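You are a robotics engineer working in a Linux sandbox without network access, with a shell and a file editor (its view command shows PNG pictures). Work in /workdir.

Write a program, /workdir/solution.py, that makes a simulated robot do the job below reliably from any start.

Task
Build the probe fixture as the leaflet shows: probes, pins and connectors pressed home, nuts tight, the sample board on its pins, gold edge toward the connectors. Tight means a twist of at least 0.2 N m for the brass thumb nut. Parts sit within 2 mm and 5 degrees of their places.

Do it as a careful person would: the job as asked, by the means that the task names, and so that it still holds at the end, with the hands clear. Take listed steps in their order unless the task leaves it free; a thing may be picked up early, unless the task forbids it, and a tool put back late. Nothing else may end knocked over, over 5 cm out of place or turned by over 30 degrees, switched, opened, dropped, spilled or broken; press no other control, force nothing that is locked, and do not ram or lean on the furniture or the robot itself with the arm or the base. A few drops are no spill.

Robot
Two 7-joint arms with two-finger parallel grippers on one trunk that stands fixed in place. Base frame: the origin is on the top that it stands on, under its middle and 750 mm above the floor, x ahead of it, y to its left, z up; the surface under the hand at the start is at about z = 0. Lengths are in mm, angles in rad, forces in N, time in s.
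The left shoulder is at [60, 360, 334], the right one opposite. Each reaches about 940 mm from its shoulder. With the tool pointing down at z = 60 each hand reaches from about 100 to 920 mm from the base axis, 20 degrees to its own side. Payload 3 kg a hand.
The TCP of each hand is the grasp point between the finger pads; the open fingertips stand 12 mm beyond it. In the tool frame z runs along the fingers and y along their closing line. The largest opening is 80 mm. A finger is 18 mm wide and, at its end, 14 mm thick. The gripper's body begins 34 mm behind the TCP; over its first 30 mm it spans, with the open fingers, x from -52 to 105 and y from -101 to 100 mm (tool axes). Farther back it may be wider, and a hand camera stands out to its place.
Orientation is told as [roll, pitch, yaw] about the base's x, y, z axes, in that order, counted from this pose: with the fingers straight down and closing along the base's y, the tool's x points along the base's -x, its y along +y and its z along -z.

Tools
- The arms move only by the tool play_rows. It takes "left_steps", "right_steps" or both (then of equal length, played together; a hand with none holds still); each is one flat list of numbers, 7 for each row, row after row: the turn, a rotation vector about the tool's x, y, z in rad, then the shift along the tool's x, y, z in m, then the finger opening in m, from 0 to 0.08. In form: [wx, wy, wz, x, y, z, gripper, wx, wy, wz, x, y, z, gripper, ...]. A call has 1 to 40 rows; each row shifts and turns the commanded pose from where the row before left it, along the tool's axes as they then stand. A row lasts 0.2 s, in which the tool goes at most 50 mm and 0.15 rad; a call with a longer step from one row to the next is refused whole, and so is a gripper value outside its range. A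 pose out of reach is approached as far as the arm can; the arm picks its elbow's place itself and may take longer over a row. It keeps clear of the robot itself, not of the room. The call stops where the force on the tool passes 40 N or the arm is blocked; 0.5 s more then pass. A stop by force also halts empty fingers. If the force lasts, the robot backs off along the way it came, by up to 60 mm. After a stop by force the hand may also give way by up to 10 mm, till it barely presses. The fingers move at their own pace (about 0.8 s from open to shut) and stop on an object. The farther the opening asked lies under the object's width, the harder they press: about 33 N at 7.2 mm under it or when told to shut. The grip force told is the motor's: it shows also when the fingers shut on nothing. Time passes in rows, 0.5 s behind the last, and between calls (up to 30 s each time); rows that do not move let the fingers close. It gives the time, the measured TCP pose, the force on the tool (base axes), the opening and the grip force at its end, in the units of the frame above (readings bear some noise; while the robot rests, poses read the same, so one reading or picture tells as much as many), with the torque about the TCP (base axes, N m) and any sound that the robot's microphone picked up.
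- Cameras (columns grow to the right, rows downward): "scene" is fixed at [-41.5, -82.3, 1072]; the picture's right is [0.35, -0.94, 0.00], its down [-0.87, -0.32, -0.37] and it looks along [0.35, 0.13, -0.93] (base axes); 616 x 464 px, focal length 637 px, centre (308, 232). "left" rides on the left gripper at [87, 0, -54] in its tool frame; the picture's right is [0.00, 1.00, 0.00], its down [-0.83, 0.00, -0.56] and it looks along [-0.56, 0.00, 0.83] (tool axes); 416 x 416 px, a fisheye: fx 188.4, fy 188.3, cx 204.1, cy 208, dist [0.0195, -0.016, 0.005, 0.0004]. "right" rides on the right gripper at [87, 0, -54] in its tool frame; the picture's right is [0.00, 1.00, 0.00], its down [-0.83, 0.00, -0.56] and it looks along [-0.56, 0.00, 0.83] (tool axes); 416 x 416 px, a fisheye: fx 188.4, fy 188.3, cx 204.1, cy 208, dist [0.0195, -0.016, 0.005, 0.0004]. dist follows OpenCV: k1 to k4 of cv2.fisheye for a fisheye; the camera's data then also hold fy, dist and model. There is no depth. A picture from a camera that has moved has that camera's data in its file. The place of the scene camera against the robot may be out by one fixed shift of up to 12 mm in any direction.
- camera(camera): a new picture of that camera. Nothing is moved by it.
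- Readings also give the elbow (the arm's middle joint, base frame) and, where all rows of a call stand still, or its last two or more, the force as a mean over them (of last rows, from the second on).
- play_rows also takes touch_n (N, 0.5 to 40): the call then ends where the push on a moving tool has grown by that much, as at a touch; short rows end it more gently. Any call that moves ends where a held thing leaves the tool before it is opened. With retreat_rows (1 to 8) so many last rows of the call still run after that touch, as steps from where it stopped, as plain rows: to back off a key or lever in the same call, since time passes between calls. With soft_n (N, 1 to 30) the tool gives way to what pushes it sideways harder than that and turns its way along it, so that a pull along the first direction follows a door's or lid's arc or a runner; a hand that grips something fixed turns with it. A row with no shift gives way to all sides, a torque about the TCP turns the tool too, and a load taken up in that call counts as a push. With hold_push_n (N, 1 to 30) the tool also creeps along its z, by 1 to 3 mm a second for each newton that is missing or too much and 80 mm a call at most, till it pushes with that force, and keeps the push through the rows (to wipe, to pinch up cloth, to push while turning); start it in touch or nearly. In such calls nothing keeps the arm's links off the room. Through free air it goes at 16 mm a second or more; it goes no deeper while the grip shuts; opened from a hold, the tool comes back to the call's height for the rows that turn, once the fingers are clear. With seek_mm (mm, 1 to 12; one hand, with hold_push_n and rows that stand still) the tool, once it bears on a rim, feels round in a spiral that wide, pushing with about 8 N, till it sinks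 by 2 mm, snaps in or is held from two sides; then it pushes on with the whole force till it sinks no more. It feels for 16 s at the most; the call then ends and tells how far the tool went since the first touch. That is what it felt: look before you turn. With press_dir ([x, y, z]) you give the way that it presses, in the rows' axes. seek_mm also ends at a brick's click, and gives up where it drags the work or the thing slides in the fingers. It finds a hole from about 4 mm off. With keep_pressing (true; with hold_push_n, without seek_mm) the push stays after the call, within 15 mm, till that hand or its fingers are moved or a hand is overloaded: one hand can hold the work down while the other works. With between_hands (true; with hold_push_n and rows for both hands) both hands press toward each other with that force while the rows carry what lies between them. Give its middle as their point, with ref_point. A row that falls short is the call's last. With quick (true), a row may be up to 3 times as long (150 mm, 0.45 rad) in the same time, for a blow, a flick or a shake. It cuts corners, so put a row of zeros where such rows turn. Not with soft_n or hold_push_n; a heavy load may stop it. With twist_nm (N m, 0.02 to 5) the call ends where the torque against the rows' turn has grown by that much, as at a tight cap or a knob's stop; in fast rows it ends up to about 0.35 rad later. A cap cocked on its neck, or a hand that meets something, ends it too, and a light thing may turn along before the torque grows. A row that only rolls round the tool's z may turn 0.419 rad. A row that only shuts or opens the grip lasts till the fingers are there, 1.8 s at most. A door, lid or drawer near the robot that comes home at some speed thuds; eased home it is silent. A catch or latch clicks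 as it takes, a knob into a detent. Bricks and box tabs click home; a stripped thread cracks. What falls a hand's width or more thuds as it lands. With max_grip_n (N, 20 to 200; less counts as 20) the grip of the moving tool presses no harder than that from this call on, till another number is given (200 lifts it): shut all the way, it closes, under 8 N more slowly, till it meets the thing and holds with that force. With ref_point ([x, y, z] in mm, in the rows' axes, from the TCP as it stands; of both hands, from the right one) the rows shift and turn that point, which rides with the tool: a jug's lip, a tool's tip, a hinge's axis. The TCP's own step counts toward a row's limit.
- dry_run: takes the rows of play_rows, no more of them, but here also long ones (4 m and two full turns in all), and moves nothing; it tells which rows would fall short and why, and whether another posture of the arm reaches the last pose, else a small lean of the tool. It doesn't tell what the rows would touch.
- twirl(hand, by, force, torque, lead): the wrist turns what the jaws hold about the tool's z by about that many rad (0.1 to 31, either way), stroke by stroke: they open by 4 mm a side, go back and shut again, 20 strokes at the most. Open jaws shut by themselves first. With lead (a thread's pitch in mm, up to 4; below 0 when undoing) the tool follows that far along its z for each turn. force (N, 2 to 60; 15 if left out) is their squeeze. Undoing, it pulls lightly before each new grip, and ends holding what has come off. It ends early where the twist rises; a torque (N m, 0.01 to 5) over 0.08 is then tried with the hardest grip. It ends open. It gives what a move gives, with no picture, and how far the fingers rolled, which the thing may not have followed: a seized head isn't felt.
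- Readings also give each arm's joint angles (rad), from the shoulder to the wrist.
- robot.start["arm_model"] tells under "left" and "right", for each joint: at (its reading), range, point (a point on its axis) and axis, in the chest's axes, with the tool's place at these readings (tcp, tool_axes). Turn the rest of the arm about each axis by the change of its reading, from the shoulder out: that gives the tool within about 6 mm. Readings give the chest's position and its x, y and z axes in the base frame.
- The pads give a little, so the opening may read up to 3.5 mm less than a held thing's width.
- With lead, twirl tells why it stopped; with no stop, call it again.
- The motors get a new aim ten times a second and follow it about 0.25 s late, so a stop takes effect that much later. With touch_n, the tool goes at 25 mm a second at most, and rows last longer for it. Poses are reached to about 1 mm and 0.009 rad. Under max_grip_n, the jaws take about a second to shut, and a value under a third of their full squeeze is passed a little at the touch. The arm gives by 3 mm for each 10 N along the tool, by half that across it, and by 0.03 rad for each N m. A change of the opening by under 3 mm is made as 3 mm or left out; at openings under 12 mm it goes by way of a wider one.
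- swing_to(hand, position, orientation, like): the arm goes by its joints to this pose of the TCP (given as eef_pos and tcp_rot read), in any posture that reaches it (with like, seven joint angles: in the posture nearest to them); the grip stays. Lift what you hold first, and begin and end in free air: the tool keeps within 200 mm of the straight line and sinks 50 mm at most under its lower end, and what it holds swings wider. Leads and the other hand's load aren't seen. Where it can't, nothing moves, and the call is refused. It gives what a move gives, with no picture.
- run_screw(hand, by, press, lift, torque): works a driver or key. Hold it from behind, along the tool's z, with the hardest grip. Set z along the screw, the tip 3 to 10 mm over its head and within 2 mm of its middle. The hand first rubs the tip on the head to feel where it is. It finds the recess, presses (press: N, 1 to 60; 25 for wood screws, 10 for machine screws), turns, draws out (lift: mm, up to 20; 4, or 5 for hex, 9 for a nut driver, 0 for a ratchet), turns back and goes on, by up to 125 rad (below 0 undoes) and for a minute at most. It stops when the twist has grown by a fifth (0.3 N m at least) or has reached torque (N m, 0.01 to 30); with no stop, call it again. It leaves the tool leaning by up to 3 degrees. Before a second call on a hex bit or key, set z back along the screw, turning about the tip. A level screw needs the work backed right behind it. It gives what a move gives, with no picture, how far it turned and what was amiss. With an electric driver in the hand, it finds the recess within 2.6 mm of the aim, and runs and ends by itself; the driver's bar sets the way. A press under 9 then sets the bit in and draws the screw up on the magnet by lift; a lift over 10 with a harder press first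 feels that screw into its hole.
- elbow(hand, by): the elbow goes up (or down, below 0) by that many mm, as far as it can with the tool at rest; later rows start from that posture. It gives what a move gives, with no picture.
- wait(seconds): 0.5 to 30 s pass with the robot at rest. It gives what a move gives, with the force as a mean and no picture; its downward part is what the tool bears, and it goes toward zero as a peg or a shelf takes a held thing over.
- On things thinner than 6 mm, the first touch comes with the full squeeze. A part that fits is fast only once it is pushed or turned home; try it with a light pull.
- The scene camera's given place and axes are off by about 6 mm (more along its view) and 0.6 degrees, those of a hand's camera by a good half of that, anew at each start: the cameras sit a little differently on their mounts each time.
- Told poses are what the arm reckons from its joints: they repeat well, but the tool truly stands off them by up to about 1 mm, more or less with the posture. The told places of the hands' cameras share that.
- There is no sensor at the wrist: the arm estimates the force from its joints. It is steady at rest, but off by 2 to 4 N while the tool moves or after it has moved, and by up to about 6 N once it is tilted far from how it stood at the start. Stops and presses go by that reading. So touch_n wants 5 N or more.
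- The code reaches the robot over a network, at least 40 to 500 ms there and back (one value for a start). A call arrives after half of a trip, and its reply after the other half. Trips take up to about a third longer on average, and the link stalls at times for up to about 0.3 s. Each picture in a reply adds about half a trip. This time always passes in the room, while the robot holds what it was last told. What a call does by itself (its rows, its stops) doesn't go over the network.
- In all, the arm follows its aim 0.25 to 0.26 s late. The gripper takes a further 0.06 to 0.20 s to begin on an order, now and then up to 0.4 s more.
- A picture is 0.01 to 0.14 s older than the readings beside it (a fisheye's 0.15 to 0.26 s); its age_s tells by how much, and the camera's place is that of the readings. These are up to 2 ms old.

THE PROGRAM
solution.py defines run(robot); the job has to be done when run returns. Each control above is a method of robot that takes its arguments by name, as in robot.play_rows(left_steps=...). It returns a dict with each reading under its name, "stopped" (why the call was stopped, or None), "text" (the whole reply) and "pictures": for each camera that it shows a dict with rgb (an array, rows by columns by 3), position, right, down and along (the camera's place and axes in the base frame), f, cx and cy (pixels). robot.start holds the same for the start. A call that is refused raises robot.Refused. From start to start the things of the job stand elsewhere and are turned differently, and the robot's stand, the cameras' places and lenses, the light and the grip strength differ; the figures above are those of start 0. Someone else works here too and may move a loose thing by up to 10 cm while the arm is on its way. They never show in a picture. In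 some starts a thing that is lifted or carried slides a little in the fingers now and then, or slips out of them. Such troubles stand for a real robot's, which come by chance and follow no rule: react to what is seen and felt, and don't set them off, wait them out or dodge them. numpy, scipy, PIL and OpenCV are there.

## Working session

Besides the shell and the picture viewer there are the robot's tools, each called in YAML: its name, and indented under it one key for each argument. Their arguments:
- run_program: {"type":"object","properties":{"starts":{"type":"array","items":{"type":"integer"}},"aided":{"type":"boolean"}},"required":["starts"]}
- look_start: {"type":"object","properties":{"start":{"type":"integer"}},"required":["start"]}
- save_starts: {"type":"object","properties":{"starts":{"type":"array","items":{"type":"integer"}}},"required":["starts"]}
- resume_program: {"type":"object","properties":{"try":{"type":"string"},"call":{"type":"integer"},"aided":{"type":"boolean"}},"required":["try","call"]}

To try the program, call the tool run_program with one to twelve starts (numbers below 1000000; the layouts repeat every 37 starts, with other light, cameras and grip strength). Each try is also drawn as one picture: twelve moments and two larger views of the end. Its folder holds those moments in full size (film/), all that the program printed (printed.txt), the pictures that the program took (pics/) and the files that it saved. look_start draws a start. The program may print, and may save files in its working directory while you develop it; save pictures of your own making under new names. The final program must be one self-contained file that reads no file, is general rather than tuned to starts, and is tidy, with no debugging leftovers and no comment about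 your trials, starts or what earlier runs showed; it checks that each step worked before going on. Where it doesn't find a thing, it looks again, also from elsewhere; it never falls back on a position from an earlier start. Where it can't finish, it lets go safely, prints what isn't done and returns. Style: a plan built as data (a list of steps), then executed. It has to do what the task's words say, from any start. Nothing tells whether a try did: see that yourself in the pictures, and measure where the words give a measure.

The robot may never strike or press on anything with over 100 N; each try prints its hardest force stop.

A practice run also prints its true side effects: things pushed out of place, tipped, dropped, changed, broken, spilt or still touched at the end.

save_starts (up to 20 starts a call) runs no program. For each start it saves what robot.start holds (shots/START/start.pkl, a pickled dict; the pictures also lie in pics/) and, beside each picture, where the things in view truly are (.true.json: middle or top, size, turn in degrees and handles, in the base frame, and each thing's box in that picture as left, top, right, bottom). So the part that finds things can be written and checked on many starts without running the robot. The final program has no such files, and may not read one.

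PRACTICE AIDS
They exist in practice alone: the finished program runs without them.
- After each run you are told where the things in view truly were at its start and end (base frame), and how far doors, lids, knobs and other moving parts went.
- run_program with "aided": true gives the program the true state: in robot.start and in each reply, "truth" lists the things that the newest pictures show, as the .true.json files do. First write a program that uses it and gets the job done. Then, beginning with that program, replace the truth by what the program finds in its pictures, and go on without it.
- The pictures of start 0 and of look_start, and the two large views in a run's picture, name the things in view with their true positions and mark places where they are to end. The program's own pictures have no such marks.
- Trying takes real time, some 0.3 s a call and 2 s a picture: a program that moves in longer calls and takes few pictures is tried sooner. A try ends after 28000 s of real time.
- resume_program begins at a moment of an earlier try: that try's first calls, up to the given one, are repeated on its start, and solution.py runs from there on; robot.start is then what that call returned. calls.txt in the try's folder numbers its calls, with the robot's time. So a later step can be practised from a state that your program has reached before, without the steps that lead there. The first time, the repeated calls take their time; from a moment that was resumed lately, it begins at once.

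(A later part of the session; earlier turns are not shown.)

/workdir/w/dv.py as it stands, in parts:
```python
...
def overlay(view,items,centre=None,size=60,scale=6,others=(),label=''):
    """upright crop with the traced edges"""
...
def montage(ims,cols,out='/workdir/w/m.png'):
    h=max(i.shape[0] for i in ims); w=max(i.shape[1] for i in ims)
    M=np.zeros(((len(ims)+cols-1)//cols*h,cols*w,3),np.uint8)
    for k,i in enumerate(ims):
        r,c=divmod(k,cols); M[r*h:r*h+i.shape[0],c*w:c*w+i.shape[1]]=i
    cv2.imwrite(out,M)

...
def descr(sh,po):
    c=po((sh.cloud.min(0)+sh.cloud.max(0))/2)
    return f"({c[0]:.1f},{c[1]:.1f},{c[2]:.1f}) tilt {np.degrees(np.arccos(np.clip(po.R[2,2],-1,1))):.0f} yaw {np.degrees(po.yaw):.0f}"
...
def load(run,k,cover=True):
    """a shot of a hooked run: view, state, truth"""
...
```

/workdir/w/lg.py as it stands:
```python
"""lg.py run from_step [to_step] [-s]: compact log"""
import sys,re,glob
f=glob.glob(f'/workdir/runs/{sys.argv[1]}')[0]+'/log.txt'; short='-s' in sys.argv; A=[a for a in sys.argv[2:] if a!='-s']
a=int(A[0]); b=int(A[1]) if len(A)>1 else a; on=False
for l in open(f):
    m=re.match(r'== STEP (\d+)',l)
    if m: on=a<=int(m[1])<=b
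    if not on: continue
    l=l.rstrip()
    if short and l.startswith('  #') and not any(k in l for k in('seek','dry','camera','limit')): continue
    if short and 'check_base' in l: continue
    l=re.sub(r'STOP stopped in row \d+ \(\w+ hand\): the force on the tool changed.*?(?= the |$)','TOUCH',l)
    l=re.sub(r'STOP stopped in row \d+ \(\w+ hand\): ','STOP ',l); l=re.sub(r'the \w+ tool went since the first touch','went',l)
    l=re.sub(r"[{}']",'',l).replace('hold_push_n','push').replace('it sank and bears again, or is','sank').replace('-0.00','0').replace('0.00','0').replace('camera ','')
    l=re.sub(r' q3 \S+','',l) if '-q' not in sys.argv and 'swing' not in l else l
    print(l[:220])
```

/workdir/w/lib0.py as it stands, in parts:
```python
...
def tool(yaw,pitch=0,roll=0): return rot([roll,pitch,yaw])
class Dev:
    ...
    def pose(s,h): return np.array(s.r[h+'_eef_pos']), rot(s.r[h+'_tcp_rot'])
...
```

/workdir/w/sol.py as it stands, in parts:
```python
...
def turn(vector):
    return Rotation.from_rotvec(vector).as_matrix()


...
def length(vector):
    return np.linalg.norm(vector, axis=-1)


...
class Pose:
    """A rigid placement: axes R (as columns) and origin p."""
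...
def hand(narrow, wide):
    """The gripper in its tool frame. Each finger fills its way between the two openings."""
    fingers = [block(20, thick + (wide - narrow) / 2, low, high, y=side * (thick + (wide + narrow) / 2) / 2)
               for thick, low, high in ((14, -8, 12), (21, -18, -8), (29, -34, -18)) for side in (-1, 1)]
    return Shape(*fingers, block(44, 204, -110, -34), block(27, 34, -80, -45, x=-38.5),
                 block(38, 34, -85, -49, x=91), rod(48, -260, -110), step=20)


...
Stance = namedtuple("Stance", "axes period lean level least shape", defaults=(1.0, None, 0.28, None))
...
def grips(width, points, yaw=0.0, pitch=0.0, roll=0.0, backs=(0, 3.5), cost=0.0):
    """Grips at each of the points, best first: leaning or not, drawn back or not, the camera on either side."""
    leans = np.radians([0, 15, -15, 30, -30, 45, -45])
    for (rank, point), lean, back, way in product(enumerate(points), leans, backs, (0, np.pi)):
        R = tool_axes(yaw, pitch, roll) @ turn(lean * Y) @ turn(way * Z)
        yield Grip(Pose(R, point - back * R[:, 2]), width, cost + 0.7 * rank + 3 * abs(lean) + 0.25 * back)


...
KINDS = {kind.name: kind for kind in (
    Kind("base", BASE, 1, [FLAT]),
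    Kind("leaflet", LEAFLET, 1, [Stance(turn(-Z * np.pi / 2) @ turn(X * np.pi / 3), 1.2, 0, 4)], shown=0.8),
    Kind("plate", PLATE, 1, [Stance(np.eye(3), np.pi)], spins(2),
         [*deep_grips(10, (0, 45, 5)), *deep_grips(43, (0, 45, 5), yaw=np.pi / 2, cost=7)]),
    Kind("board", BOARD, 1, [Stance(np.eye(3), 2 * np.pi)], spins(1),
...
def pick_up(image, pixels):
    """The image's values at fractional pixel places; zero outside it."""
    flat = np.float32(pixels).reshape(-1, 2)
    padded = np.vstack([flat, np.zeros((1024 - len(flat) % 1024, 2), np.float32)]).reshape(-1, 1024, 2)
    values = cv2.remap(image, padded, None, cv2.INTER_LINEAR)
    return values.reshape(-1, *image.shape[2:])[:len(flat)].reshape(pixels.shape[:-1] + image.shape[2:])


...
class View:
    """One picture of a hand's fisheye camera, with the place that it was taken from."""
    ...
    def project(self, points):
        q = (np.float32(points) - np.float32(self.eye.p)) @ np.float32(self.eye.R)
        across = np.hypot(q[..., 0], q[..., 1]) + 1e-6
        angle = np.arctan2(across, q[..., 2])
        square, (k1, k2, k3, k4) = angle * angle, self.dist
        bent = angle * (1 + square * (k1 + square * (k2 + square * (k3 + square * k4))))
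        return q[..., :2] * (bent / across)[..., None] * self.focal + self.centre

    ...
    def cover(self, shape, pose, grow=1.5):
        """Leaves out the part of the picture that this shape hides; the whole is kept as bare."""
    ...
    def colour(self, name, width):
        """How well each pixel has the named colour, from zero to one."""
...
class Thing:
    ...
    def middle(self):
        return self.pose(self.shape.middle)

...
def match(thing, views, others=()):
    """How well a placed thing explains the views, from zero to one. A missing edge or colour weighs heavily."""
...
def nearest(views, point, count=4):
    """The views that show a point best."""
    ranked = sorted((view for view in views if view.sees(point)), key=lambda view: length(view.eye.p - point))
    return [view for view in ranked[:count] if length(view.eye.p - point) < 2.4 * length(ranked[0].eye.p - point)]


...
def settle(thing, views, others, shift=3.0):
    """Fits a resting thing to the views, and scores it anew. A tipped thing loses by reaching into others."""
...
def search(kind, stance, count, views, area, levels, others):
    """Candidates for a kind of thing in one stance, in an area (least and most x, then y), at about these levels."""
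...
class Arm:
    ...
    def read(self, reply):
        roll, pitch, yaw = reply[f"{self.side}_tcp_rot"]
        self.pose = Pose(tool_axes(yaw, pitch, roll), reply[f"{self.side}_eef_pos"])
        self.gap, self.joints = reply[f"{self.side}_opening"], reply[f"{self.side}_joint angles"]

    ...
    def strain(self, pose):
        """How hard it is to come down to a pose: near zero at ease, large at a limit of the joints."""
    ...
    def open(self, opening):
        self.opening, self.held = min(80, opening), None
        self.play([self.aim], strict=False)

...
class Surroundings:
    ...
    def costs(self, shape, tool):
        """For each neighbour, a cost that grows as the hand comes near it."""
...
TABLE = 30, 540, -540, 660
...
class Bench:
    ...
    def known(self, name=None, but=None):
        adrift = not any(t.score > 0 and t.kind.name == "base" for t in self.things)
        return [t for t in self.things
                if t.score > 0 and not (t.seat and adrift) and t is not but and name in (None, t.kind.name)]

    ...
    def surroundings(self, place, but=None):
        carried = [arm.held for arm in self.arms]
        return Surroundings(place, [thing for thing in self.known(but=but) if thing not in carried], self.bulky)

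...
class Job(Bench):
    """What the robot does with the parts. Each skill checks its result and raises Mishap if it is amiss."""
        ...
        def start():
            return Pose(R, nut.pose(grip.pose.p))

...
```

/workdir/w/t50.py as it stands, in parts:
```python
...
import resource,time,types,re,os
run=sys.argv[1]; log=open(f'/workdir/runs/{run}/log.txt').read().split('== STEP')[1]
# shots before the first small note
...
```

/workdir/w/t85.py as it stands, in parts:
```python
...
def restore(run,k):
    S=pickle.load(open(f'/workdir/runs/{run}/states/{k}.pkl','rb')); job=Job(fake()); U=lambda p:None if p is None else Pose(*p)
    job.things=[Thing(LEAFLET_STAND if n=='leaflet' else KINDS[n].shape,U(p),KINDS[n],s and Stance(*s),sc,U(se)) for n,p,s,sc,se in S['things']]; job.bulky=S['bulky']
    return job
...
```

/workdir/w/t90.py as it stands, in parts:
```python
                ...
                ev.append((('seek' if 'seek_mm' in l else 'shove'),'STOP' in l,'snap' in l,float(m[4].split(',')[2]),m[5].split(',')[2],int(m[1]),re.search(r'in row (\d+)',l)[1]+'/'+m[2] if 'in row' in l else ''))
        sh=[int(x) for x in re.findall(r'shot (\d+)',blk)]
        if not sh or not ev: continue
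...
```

```bash
cd /workdir/w; cat > t95.py <<'EOF'
from dv import *
import types,time
run='037_start52'
def rviews(run,ks):
    last=pickle.load(open(f'/workdir/runs/{run}/shots/{max(max(ks),12)}.pkl','rb')); out=[]
    for k in ks:
        s=pickle.load(open(f'/workdir/runs/{run}/shots/{k}.pkl','rb')); d=last['state']['arms'][s['side']=='left']; tool=Pose(*s['pose'])
        v=View(s['pic'],tool@Pose(*d['mount']),d['white']); v.cover(hand(s['gap'],s['gap']),tool,grow=0.5); v.k=k; out.append(v)
    return out
def job(): return Job(types.SimpleNamespace(Refused=KeyError,start=pickle.load(open('/workdir/shots/0/start.pkl','rb'))))
if __name__=='__main__':
    V=rviews(run,range(11)); S=load(run,14); k=KINDS['plate']
    t=Thing(k.shape,Pose(turn(np.radians(-178)*Z),(235,476,15)),k,k.stances[0]); near=nearest(V,t.middle)
    for i in range(3): settle(t,near,S.things); print('%.2f'%t.score,descr(t.shape,t.pose),[v.k for v in near],near[0].white)
    for v in near:
        px=v.project(t.pose(k.shape.spots[k.shape.tints=='yellow'])); c=pick_up(v.rgb,px); r,g,b=np.log((np.median(c,0)+10)/(v.white+10)); print(np.median(c,0),'%.2f %.2f %.2f'%(r-g,b-g,np.exp(max(r,g,b))),pick_up(v.colour('yellow',0),px).mean(),'%.2f'%match(t,[v],S.things))
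    montage([overlay(v,[(t.shape,t.pose)],None,60,1.5,S.things) for v in near],2)
EOF
OMP_NUM_THREADS=1 timeout 200 python3 t95.py
```

```text
0.08 (235.6,475.1,24.8) tilt 3 yaw -178 [8, 9, 7, 10] [184.49435 192.76297 189.72891]
0.08 (235.6,474.9,24.9) tilt 4 yaw -178 [8, 9, 7, 10] [184.49435 192.76297 189.72891]
0.09 (235.5,474.9,24.9) tilt 4 yaw -178 [8, 9, 7, 10] [184.49435 192.76297 189.72891]
[254.21875 253.98242 192.79102] 0.04 -0.25 1.36 0.59062904 0.02
[247.53613 228.71875 144.86426] 0.12 -0.42 1.32 0.84823465 0.12
[254.09375 242.72559 159.21875] 0.09 -0.39 1.36 0.86586255 0.06
[208.06494 195.67725 127.35742] 0.10 -0.39 1.12 0.61445683 0.19
```

View /workdir/w/m.png

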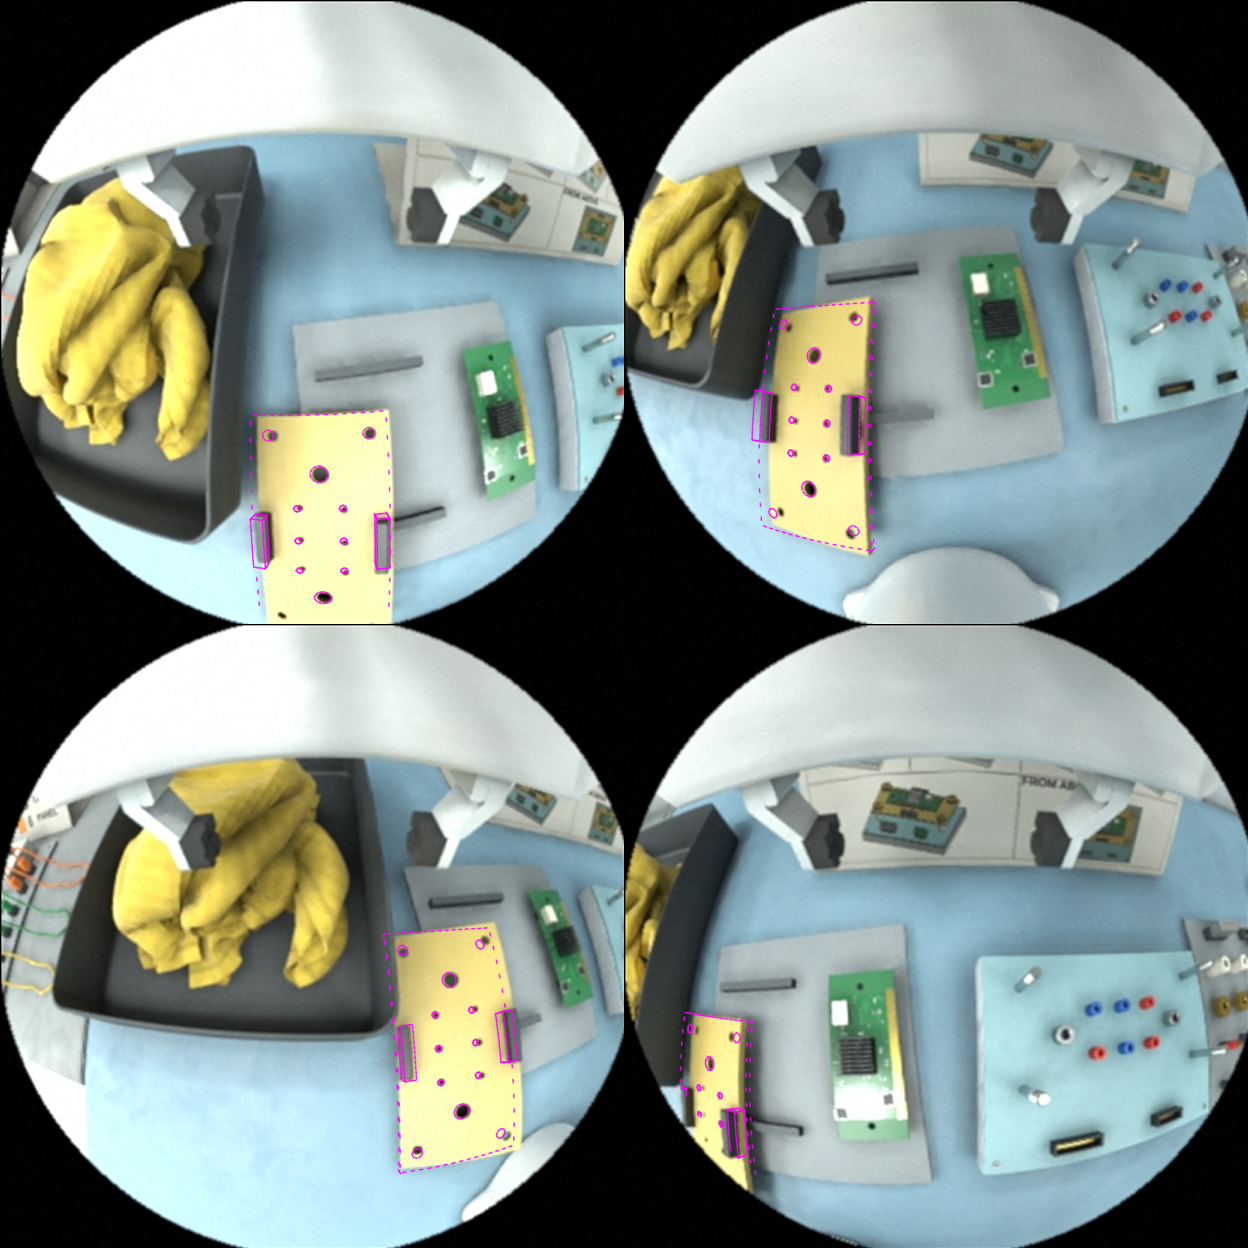

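```bash
cd /workdir/w; grep -h "NOTE plate" ../runs/03[1-7]*/log.txt ../runs/027*/log.txt | awk '{print $3,$4,$5,$6,$8,$9,$10}' | sort -k3 -V | tail -22; grep -H "NOTE plate" ../runs/032_start15/log.txt; cat > t96.py <<'EOF'
from t95 import *
V=rviews(run,range(11)); S=load(run,14); k=KINDS['plate']
for i in range(11):
    for u in load(run,i).truth or []:
        if 'guide' in u['name']: T=u
print(T)
for deg in (-14,-10,-6,6,10,14):
    t=Thing(k.shape,Pose(turn(np.radians(-178)*Z)@turn(np.radians(deg)*X),(235,476,13)),k,k.stances[0]); near=nearest(V,t.middle); o=[]
    for i in range(3): settle(t,near,S.things); o.append('%.2f'%t.score)
    print(deg,o,descr(t.shape,t.pose),['%.2f'%match(t,[v],S.things) for v in near])
t0=time.process_time()
for st in [k.stances[0]]+[Stance(turn(np.radians(a)*ax),2*np.pi) for a,ax in((10,X),(7,Y))]:
    r=search(k,st,1,V,TABLE,[17],S.things[:3]); print([('%.2f'%t.score,descr(t.shape,t.pose)) for t in sorted(r,key=lambda t:-t.score)[:3]],time.process_time()-t0)
EOF
OMP_NUM_THREADS=1 timeout 200 python3 t96.py
```

```text
0.59 (279.9,478.1,27.5) t0.0 y-9.6 (279,479,27) t0 y-9
0.59 (279.9,478.2,27.2) t0.0 y-9.6 (279,479,27) t0 y-9
0.60 (299.5,491.1,27.2) t0.0 y-12.3 (300,492,27) t0 y-13
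0.71 (332.4,393.7,28.0) t0.0 y-12.8 (333,394,27) t0 y-13
0.51 (231.1,422.5,25.8) t4.5 y-12.4 (231,423,26) t5 y167
0.72 (272.7,491.6,27.3) t5.2 y14.6 (273,492,26) t5 y15
0.71 (278.4,558.6,27.5) t5.2 y-4.9 (278,559,26) t5 y175
0.56 (336.7,372.5,27.3) t5.8 y11.2 (335,373,26) t5 y-169
0.53 (275.2,491.4,28.0) t5.9 y-12.0 (276,493,26) t5 y169
0.65 (241.6,511.5,24.9) t7.2 y2.7 (241,512,23) t7 y-177
0.51 (211.1,490.7,26.2) t7.2 y11.4 (212,491,24) t8 y11
0.58 (404.6,482.6,25.3) t7.7 y0.6 (406,483,24) t8 y0
0.70 (385.4,479.5,26.0) t8.4 y12.2 (385,480,25) t8 y-168
0.58 (406.4,491.6,28.7) t8.4 y-20.1 (406,491,26) t9 y-20
0.73 (402.2,440.1,25.9) t8.8 y4.5 (403,441,25) t9 y-176
0.55 (234.1,177.4,28.3) t8.9 y0.1 (234,178,26) t9 y-180
0.54 (234.6,176.7,25.9) t9.1 y-0.0 (234,178,26) t9 y-180
0.70 (402.4,433.5,26.9) t9.1 y-21.0 (404,434,26) t9 y159
0.55 (234.5,475.1,25.6) t16.1 y1.8 (235,476,24) t16 y-178
0.59 (408.0,569.9,26.8) t16.6 y-2.8 (409,570,25) t17 y-3
0.63 (234.3,475.1,25.2) t16.7 y1.7 (235,476,24) t16 y-178
0.62 (408.5,569.8,26.4) t16.8 y-2.8 (409,570,25) t17 y-3
../runs/032_start15/log.txt:NOTE plate 0.55 (234.5,475.1,25.6) t16.1 y1.8 TRUE (235,476,24) t16 y-178
../runs/032_start15/log.txt:NOTE plate 0.63 (234.3,475.1,25.2) t16.7 y1.7 TRUE (235,476,24) t16 y-178
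{'name': 'guide plate', 'centre': [235.0, 476.0, 24.0], 'size': [204.0, 104.0, 19.0], 'yaw': -178.0, 'tilt': 16, 'foot_top_z': [0.0, 48.0]}
-14 ['0.05', '0.05', '0.06'] (235.2,473.3,22.4) tilt 5 yaw -179 ['0.03', '0.07', '0.03', '0.09']
-10 ['0.05', '0.06', '0.06'] (235.2,473.3,22.3) tilt 5 yaw -179 ['0.04', '0.07', '0.03', '0.09']
-6 ['0.06', '0.06', '0.06'] (235.1,473.3,22.3) tilt 5 yaw -179 ['0.03', '0.07', '0.03', '0.09']
6 ['0.09', '0.09', '0.10'] (235.5,474.9,24.8) tilt 7 yaw -178 ['0.02', '0.13', '0.07', '0.25']
10 ['0.20', '0.29', '0.29'] (235.5,474.2,25.2) tilt 17 yaw -178 ['0.12', '0.45', '0.19', '0.39']
14 ['0.27', '0.29', '0.29'] (235.5,474.2,25.2) tilt 17 yaw -178 ['0.12', '0.45', '0.19', '0.39']
[('0.19', '(235.5,473.4,23.2) tilt 12 yaw 1'), ('0.09', '(235.0,471.1,18.5) tilt 3 yaw 0'), ('0.08', '(231.4,472.3,15.7) tilt 3 yaw -4')] 1.9210905719999998
[('0.29', '(235.5,474.2,25.2) tilt 17 yaw -178'), ('0.29', '(235.5,474.2,25.2) tilt 17 yaw -178'), ('0.09', '(235.0,471.7,17.1) tilt 2 yaw 1')] 3.9518898470000003
[('0.29', '(235.5,474.1,25.0) tilt 16 yaw 2'), ('0.16', '(235.6,473.1,20.9) tilt 9 yaw -179'), ('0.05', '(247.6,468.3,40.5) tilt 6 yaw -5')] 5.915002530000001
```

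```bash
cd /workdir/w; python3 lg.py 037_start42 18 19 -s 2>/dev/null | cut -c1-170 | head -5; grep -n -A14 "DROP nut" ../runs/037_start42/log.txt | cut -c1-170; echo; grep -n -A12 "DROP pin" ../runs/037_start47/log.txt | cut -c1-170; grep -c look_closer ../runs/037_start47/log.txt ../runs/037_start42/log.txt;  grep -n -A8 "STEP 20" ../runs/037_start39/log.txt | cut -c1-170; grep -n -A40 "NOTE nut 0.49 (332" ../runs/037_start63/log.txt | cut -c1-190
```

```text
== STEP 18 the nut at (86, -18) after call 717 at 1358s
WAY 5.4 nut (337.1,-8.7,15.6) t0.0 y-7.3 | r c0.7 g1.7 w25 t15 z27 play13 | r c3.0 g1.7 w25 t15 z88 play7
  #720 1373s right shot 133
   grasp: nut 0.70 (337.4,-9.8,15.7) t0.2 y97.6
DROP nut (172.8,215.5,160.2)
890:DROP nut (172.8,215.5,160.2)
891-  #727 1384s r 1r  (172.9,215.4,160.1) (-0.00,-0.26,2.58) F (4,-2,-2) Mz0.06 o0.0 g33 q7 -1.42 q3 0.41 
892-MISHAP the nut slipped out of the fingers
893-DO hunt
894-  #729 1388s r 11r  (191.8,182.9,200.2) (-0.00,-0.00,2.10) F (4,-2,-1) Mz0.08 o79.8 g0 q7 -0.71 q3 0.24 
895-  #730 1388s camera right shot 134
896-  #731 1388s dry right hand would fall short: row 6, 7, 8, 9, 10, 11, 12 (row 6: the arm would meet the other arm; short by 4.0 mm and 0.175 rad; another posture of t
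897-  #732 1388s dry right hand would fall short: row 6, 7, 8, 9, 10, 11, 12 (row 6: the arm would meet the other arm; short by 5.0 mm and 0.209 rad; another posture of t
898-  #734 1391s r 9r  (173.0,178.3,200.4) (-0.01,-0.00,1.58) F (3,1,-1) Mz-0.02 o79.8 g0 q7 -0.17 q3 0.21 
899-  #735 1391s camera right shot 135
900-  #737 1404s r 11r  (258.2,225.0,110.6) (-0.00,0.00,2.09) F (2,-1,-0) Mz0.08 o79.8 g0 q7 -0.75 q3 0.18 
901-  #738 1404s camera right shot 136
902-  #739 1404s dry right hand would fall short: row 10, 11 (row 10: the arm would meet the other arm; short by 19.0 mm and 0.0 rad; no clear posture reaches the last po
903-  #740 1404s dry right hand would fall short: row 6, 7, 8, 9, 10, 11 (row 6: the arm would meet the other arm; short by 7.0 mm and 0.192 rad; no clear posture reaches
904-  #741 1404s dry right hand would fall short: row 10 (row 10: the arm would meet the other arm; short by 7.0 mm and 0.0 rad; no clear posture reaches the last pose fr

285:DROP pin (239.6,135.8,160.8)
286-  #226 386s r 1r  (239.6,135.6,160.5) (0.00,0.00,3.07) F (-1,-1,0) Mz0.03 o0.0 g22 q7 -1.67 q3 0.64 
287-MISHAP the pin slipped out of the fingers
288-DO hunt
289-  #227 388s r 1r  (239.1,135.5,162.1) (0.00,0.00,3.07) F (-1,1,2) Mz0.07 o80.1 g0 q7 -1.67 q3 0.65 
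290-  #228 389s r swing_to {'hand': 'right', 'position': [239.6, 135.8, 162.52], 'orientation': [0.002000000000000224, 0.0, 3.068], 'like': [1.2230137373750516, 0.251, 0.
291-  #230 392s r 8r  (229.9,135.4,110.0) (0.00,0.00,3.14) F (-0,1,2) Mz0.31 o80.1 g0 q7 -1.84 q3 0.14 
292-  #231 392s camera right shot 48
293-  #233 397s r 20r  (240.2,145.8,110.2) (0.00,-0.00,1.57) F (0,-1,3) Mz0.24 o80.1 g0 q7 -0.36 q3 -0.03 
294-  #234 397s camera right shot 49
295-  #236 406s r 12r  (325.2,145.1,109.9) (0.00,0.00,2.10) F (-1,0,4) Mz0.09 o80.1 g0 q7 -1.02 q3 -0.02 
296-  #237 406s camera right shot 50
297-  #239 411s r 20r  (249.2,230.9,110.1) (0.00,0.00,0.52) F (-1,1,2) Mz0.16 o80.1 g0 q7 0.69 q3 -0.08 
../runs/037_start47/log.txt:9
../runs/037_start42/log.txt:6
1109:== STEP 20 the board at (0, 20) after call 959 at 1976s
1110-MISHAP the fingers find no room around the board
1111-DO hunt
1112-  #961 1985s r 34r  (259.8,-740.6,339.3) (0.00,-0.00,0.00) F (1,-0,-1) Mz-0.20 o32.2 g0 q7 -0.26 q3 -1.10 
1113-  #963 1989s l 15r  (332.5,359.3,145.0) (0.00,0.35,0.00) F (-1,-1,-1) Mz-0.01 o80.0 g0 q7 -0.09 q3 0.33 
1114-  #964 1989s camera left shot 183
1115-  #966 1991s l 6r  (324.9,359.8,201.3) (0.00,0.35,0.00) F (-1,-1,-2) Mz-0.19 o80.0 g0 q7 -0.12 q3 0.30 
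1116-  #967 1991s camera left shot 184
1117-NOTE board 0.62 (298.7,359.1,28.0) t0.0 y3.1 TRUE (298,360,28) t0 y3
1113:NOTE nut 0.49 (332.4,-457.4,28.9) t0.0 y1.5
1114-WAY 4.6 nut (332.4,-457.4,28.9) t0.0 y1.5 | r c1.9 g1.7 w25 t15 z40 play13 | r c1.1 g1.7 w25 t15 z89 play7 
1115-  #949 2179s r 10r  (345.8,-464.7,160.2) (0.00,0.26,-0.50) F (-2,-2,1) Mz0.02 o37.4 g0 q7 0.02 q3 0.28 
1116-  #950 2182s r 5r {'touch_n': 12} (346.3,-464.9,93.7) (0.00,0.26,-0.50) F (-3,-3,2) Mz-0.08 o37.4 g0 q7 0.06 q3 0.28 
1117-  #951 2182s camera right shot 167
1118-   grasp: nut 0.39 (330.8,-457.5,28.8) t0.1 y151.3
1119-  #952 2185s r 4r {'touch_n': 6} (339.5,-461.7,71.8) (0.00,0.26,-0.50) F (-2,-2,3) Mz0.06 o37.4 g0 q7 0.08 q3 0.28 
1120-  #953 2187s r 5r {'touch_n': 6} (332.5,-457.6,40.8) (0.00,0.26,-0.50) F (-1,-1,2) Mz0.08 o37.4 g0 q7 0.13 q3 0.25 
1121-  #954 2188s r 1r  (332.5,-457.6,40.7) (0.00,0.26,-0.50) F (-1,-1,2) Mz0.05 o0.0 g26 q7 0.13 q3 0.25 
1122-  #955 2189s r 1r  (332.5,-457.6,40.7) (0.00,0.26,-0.50) F (-1,-1,2) Mz0.07 o38.1 g0 q7 0.13 q3 0.25 
1123-  #956 2191s r 5r  (344.6,-465.1,93.8) (0.00,0.26,-0.50) F (-2,-2,1) Mz0.14 o38.1 g0 q7 0.06 q3 0.27 
1124-MISHAP the fingers didn't get hold of the nut
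1125-DO hunt
1126-  #958 2193s r 7r  (365.8,-478.2,160.3) (0.01,0.35,-0.52) F (-1,-1,0) Mz0.07 o79.7 g0 q7 0.04 q3 0.29 
1127-  #959 2197s r 4r {'touch_n': 12} (365.4,-478.1,101.7) (0.01,0.35,-0.52) F (0,-2,1) Mz0.12 o79.7 g0 q7 0.08 q3 0.29 
1128-  #960 2197s camera right shot 168
1129-  #962 2199s r 7r  (360.5,-474.7,160.4) (0.01,0.35,-0.52) F (-3,-3,1) Mz-0.13 o79.7 g0 q7 0.04 q3 0.28 
1130-  #963 2200s r 2r {'touch_n': 12} (360.5,-474.6,146.3) (0.01,0.35,-0.52) F (-2,-2,1) Mz0.04 o79.7 g0 q7 0.05 q3 0.28 
1131-  #964 2200s camera right shot 169
1132-NOTE nut 0.43 (331.6,-459.6,32.0) t0.0 y1.3
1133-WAY 4.0 nut (331.6,-459.6,32.0) t0.0 y1.3 | r c1.3 g1.7 w25 t15 z43 play13 | r c1.1 g1.7 w25 t15 z89 play7 
1134-  #966 2211s r 15r  (344.6,-452.2,159.9) (0.00,0.26,0.54) F (-2,-3,2) Mz0.01 o38.2 g0 q7 -0.69 q3 0.31 
1135-  #967 2214s r 5r {'touch_n': 12} (344.6,-451.8,96.5) (0.00,0.26,0.54) F (-1,-2,2) Mz0.02 o38.2 g0 q7 -0.52 q3 0.35 
1136-  #968 2214s camera right shot 170
1137-   grasp: nut 0.20 (332.6,-460.5,32.0) t0.0 y31.7
1138-  #969 2216s r 4r {'touch_n': 6} (340.4,-455.5,75.3) (0.00,0.26,0.55) F (-1,-3,1) Mz-0.05 o38.2 g0 q7 -0.43 q3 0.34 
1139-  #970 2219s r 5r {'touch_n': 6} (333.7,-460.0,43.6) (0.00,0.26,0.55) F (-1,-1,3) Mz0.19 o38.2 g0 q7 -0.24 q3 0.26 
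1140-  #971 2220s r 1r  (333.6,-460.0,43.6) (0.00,0.26,0.55) F (-2,-1,3) Mz0.18 o0.0 g24 q7 -0.24 q3 0.26 
1141-  #972 2221s r 1r  (333.6,-460.0,43.5) (0.00,0.26,0.55) F (-2,-1,3) Mz0.20 o38.1 g0 q7 -0.24 q3 0.26 
1142-  #973 2223s r 5r  (345.4,-452.8,96.0) (0.00,0.26,0.55) F (-2,-2,2) Mz-0.03 o38.1 g0 q7 -0.52 q3 0.35 
1143-MISHAP the fingers didn't get hold of the nut
1144-DO hunt
1145-  #975 2225s r 7r  (367.6,-440.5,160.4) (0.00,0.34,0.52) F (-1,-2,1) Mz0.13 o80.0 g0 q7 -0.57 q3 0.42 
1146-  #976 2228s r 4r {'touch_n': 12} (367.1,-440.3,101.5) (0.00,0.34,0.52) F (-1,-3,3) Mz-0.05 o80.0 g0 q7 -0.41 q3 0.43 
1147-  #977 2228s camera right shot 171
1148-  #979 2231s r 7r  (362.3,-443.3,160.4) (0.00,0.34,0.52) F (-2,-2,1) Mz-0.02 o80.0 g0 q7 -0.58 q3 0.40 
1149-  #980 2232s r 2r {'touch_n': 12} (362.2,-443.3,146.3) (0.00,0.34,0.52) F (-1,-2,2) Mz-0.09 o80.0 g0 q7 -0.55 q3 0.41 
1150-  #981 2232s camera right shot 172
1151-NOTE nut 0.54 (332.4,-461.4,27.8) t0.0 y118.7
1152-WAY 5.9 nut (332.4,-461.4,27.8) t0.0 y118.7 | r c3.2 g1.7 w25 t15 z39 play13 | r c1.1 g1.7 w25 t15 z89 play7 
1153-  #983 2245s r 22r  (335.9,-476.1,160.0) (0.00,0.26,-1.33) F (-2,-1,2) Mz0.14 o37.8 g0 q7 0.53 q3 0.31 
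```

```bash
cd /workdir/w; cat > t97.py <<'EOF'
from t95 import *
from t85 import restore
import re
job=restore('037_start39',20); b=job.known('board')[0]; sur=job.surroundings(b.middle,b)
print([(t.kind.name,t.middle.round()) for t in sur.things if t and length(t.middle-b.middle)<200 and not t.seat], len(job.bulky), job.bulky[length((job.bulky-b.middle)[:,:2])<130][::25].round())
for g in b.kind.grips[:6]:
    tool=b.pose@g.pose; c=sur.costs(hand(g.width,g.width+7),tool); i=c.argmax(); print(g.cost,'%.1f'%c.sum(),sur.things[i] and (sur.things[i].kind.name,sur.things[i].middle.round()),[round(a.strain(tool),1) for a in job.arms])
def after(run,word):
    log=open(f'/workdir/runs/{run}/log.txt').read(); return [int(k) for k in re.findall(r'shot (\d+)',log[log.rindex(word):])]
ims=[]
for run,word,c in (('037_start42','DROP nut',(236,176,82)),('037_start47','DROP pin',(246,103,27)),('037_start39','DROP board',(480,264,20)),('037_start45','DROP board',(387,457,16))):
    ks=after(run,word)[:14]; V=rviews(run,ks); near=nearest(V,np.array(c,float)); print(run,ks,[v.k for v in near])
    for k in ks:
        U=[u for u in load(run,k).truth or [] if length(np.array(u['centre'])-c)<5]
        if U: print(U[0]); break
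    big=word=='DROP board'
    ims+=[overlay(v,[],c,100 if big else 50,2 if big else 4,label=str(v.k)) for v in (near*4)[:4]]
montage(ims,4)
EOF
OMP_NUM_THREADS=1 timeout 200 python3 t97.py; grep -c "NOTE leaflet" ../runs/03[1-7]*/log.txt | grep :0; grep -h "NOTE leaflet" ../runs/03[1-7]*/log.txt | awk '{print $3}' | sort | tr '\n' ' '
```

```text
[('base', array([314., 165.,  18.]))] 4120 []
0.0 20.5 ('nut', array([296., 251.,  87.])) [np.float64(15.1), np.float64(5850.1)]
0.0 20.5 ('nut', array([296., 251.,  87.])) [np.float64(14.0), np.float64(5853.2)]
0.75 14.0 ('nut', array([296., 251.,  87.])) [np.float64(15.0), np.float64(5891.6)]
0.75 14.0 ('nut', array([296., 251.,  87.])) [np.float64(14.0), np.float64(5894.7)]
1.5 12.6 ('nut', array([296., 251.,  87.])) [np.float64(15.0), np.float64(5928.5)]
1.5 12.6 ('nut', array([296., 251.,  87.])) [np.float64(13.9), np.float64(5931.6)]
037_start42 [134, 135, 136, 137, 138, 139, 140, 141, 142, 143, 144, 145, 146, 147] [136, 139, 137, 134]
037_start47 [48, 49, 50, 51, 52, 53, 54, 55, 56, 57, 58, 59, 60, 61] [49, 48, 51, 50]
{'name': 'locating pin', 'centre': [246.0, 103.0, 27.0], 'size': [12.0, 12.0, 58.0], 'yaw': -66.0, 'tilt': 29, 'foot_top_z': [-2.0, 56.0]}
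037_start39 [186, 187, 188, 189, 190, 191, 192, 193, 194, 195, 196, 197, 198, 199] [188, 190, 187, 192]
{'name': 'green sample board', 'centre': [480.0, 264.0, 20.0], 'size': [136.0, 56.0, 18.0], 'yaw': -131.0, 'tilt': 122, 'foot_top_z': [-8.0, 48.0]}
037_start45 [137, 138, 139, 140, 141, 142, 143, 144, 145, 146, 147, 148, 149, 150] [144, 140, 149, 147]
{'name': 'green sample board', 'centre': [387.0, 457.0, 16.0], 'size': [136.0, 56.0, 18.0], 'yaw': 68.0, 'tilt': 180, 'foot_top_z': [7.0, 25.0]}
../runs/035_start57/log.txt:0
../runs/037_start52/log.txt:0
0.40 0.41 0.42 0.44 0.45 0.53 0.54 0.54 0.55 0.58 0.58 0.59 0.61 0.62 0.62 0.63 0.64 0.66 0.66 0.68 0.69 0.69 0.71 0.71 0.72 0.73 0.74 0.74 0.75 0.76 0.76 0.76 0.77 0.77 0.79 0.80 0.81 0.82 0.85 
```

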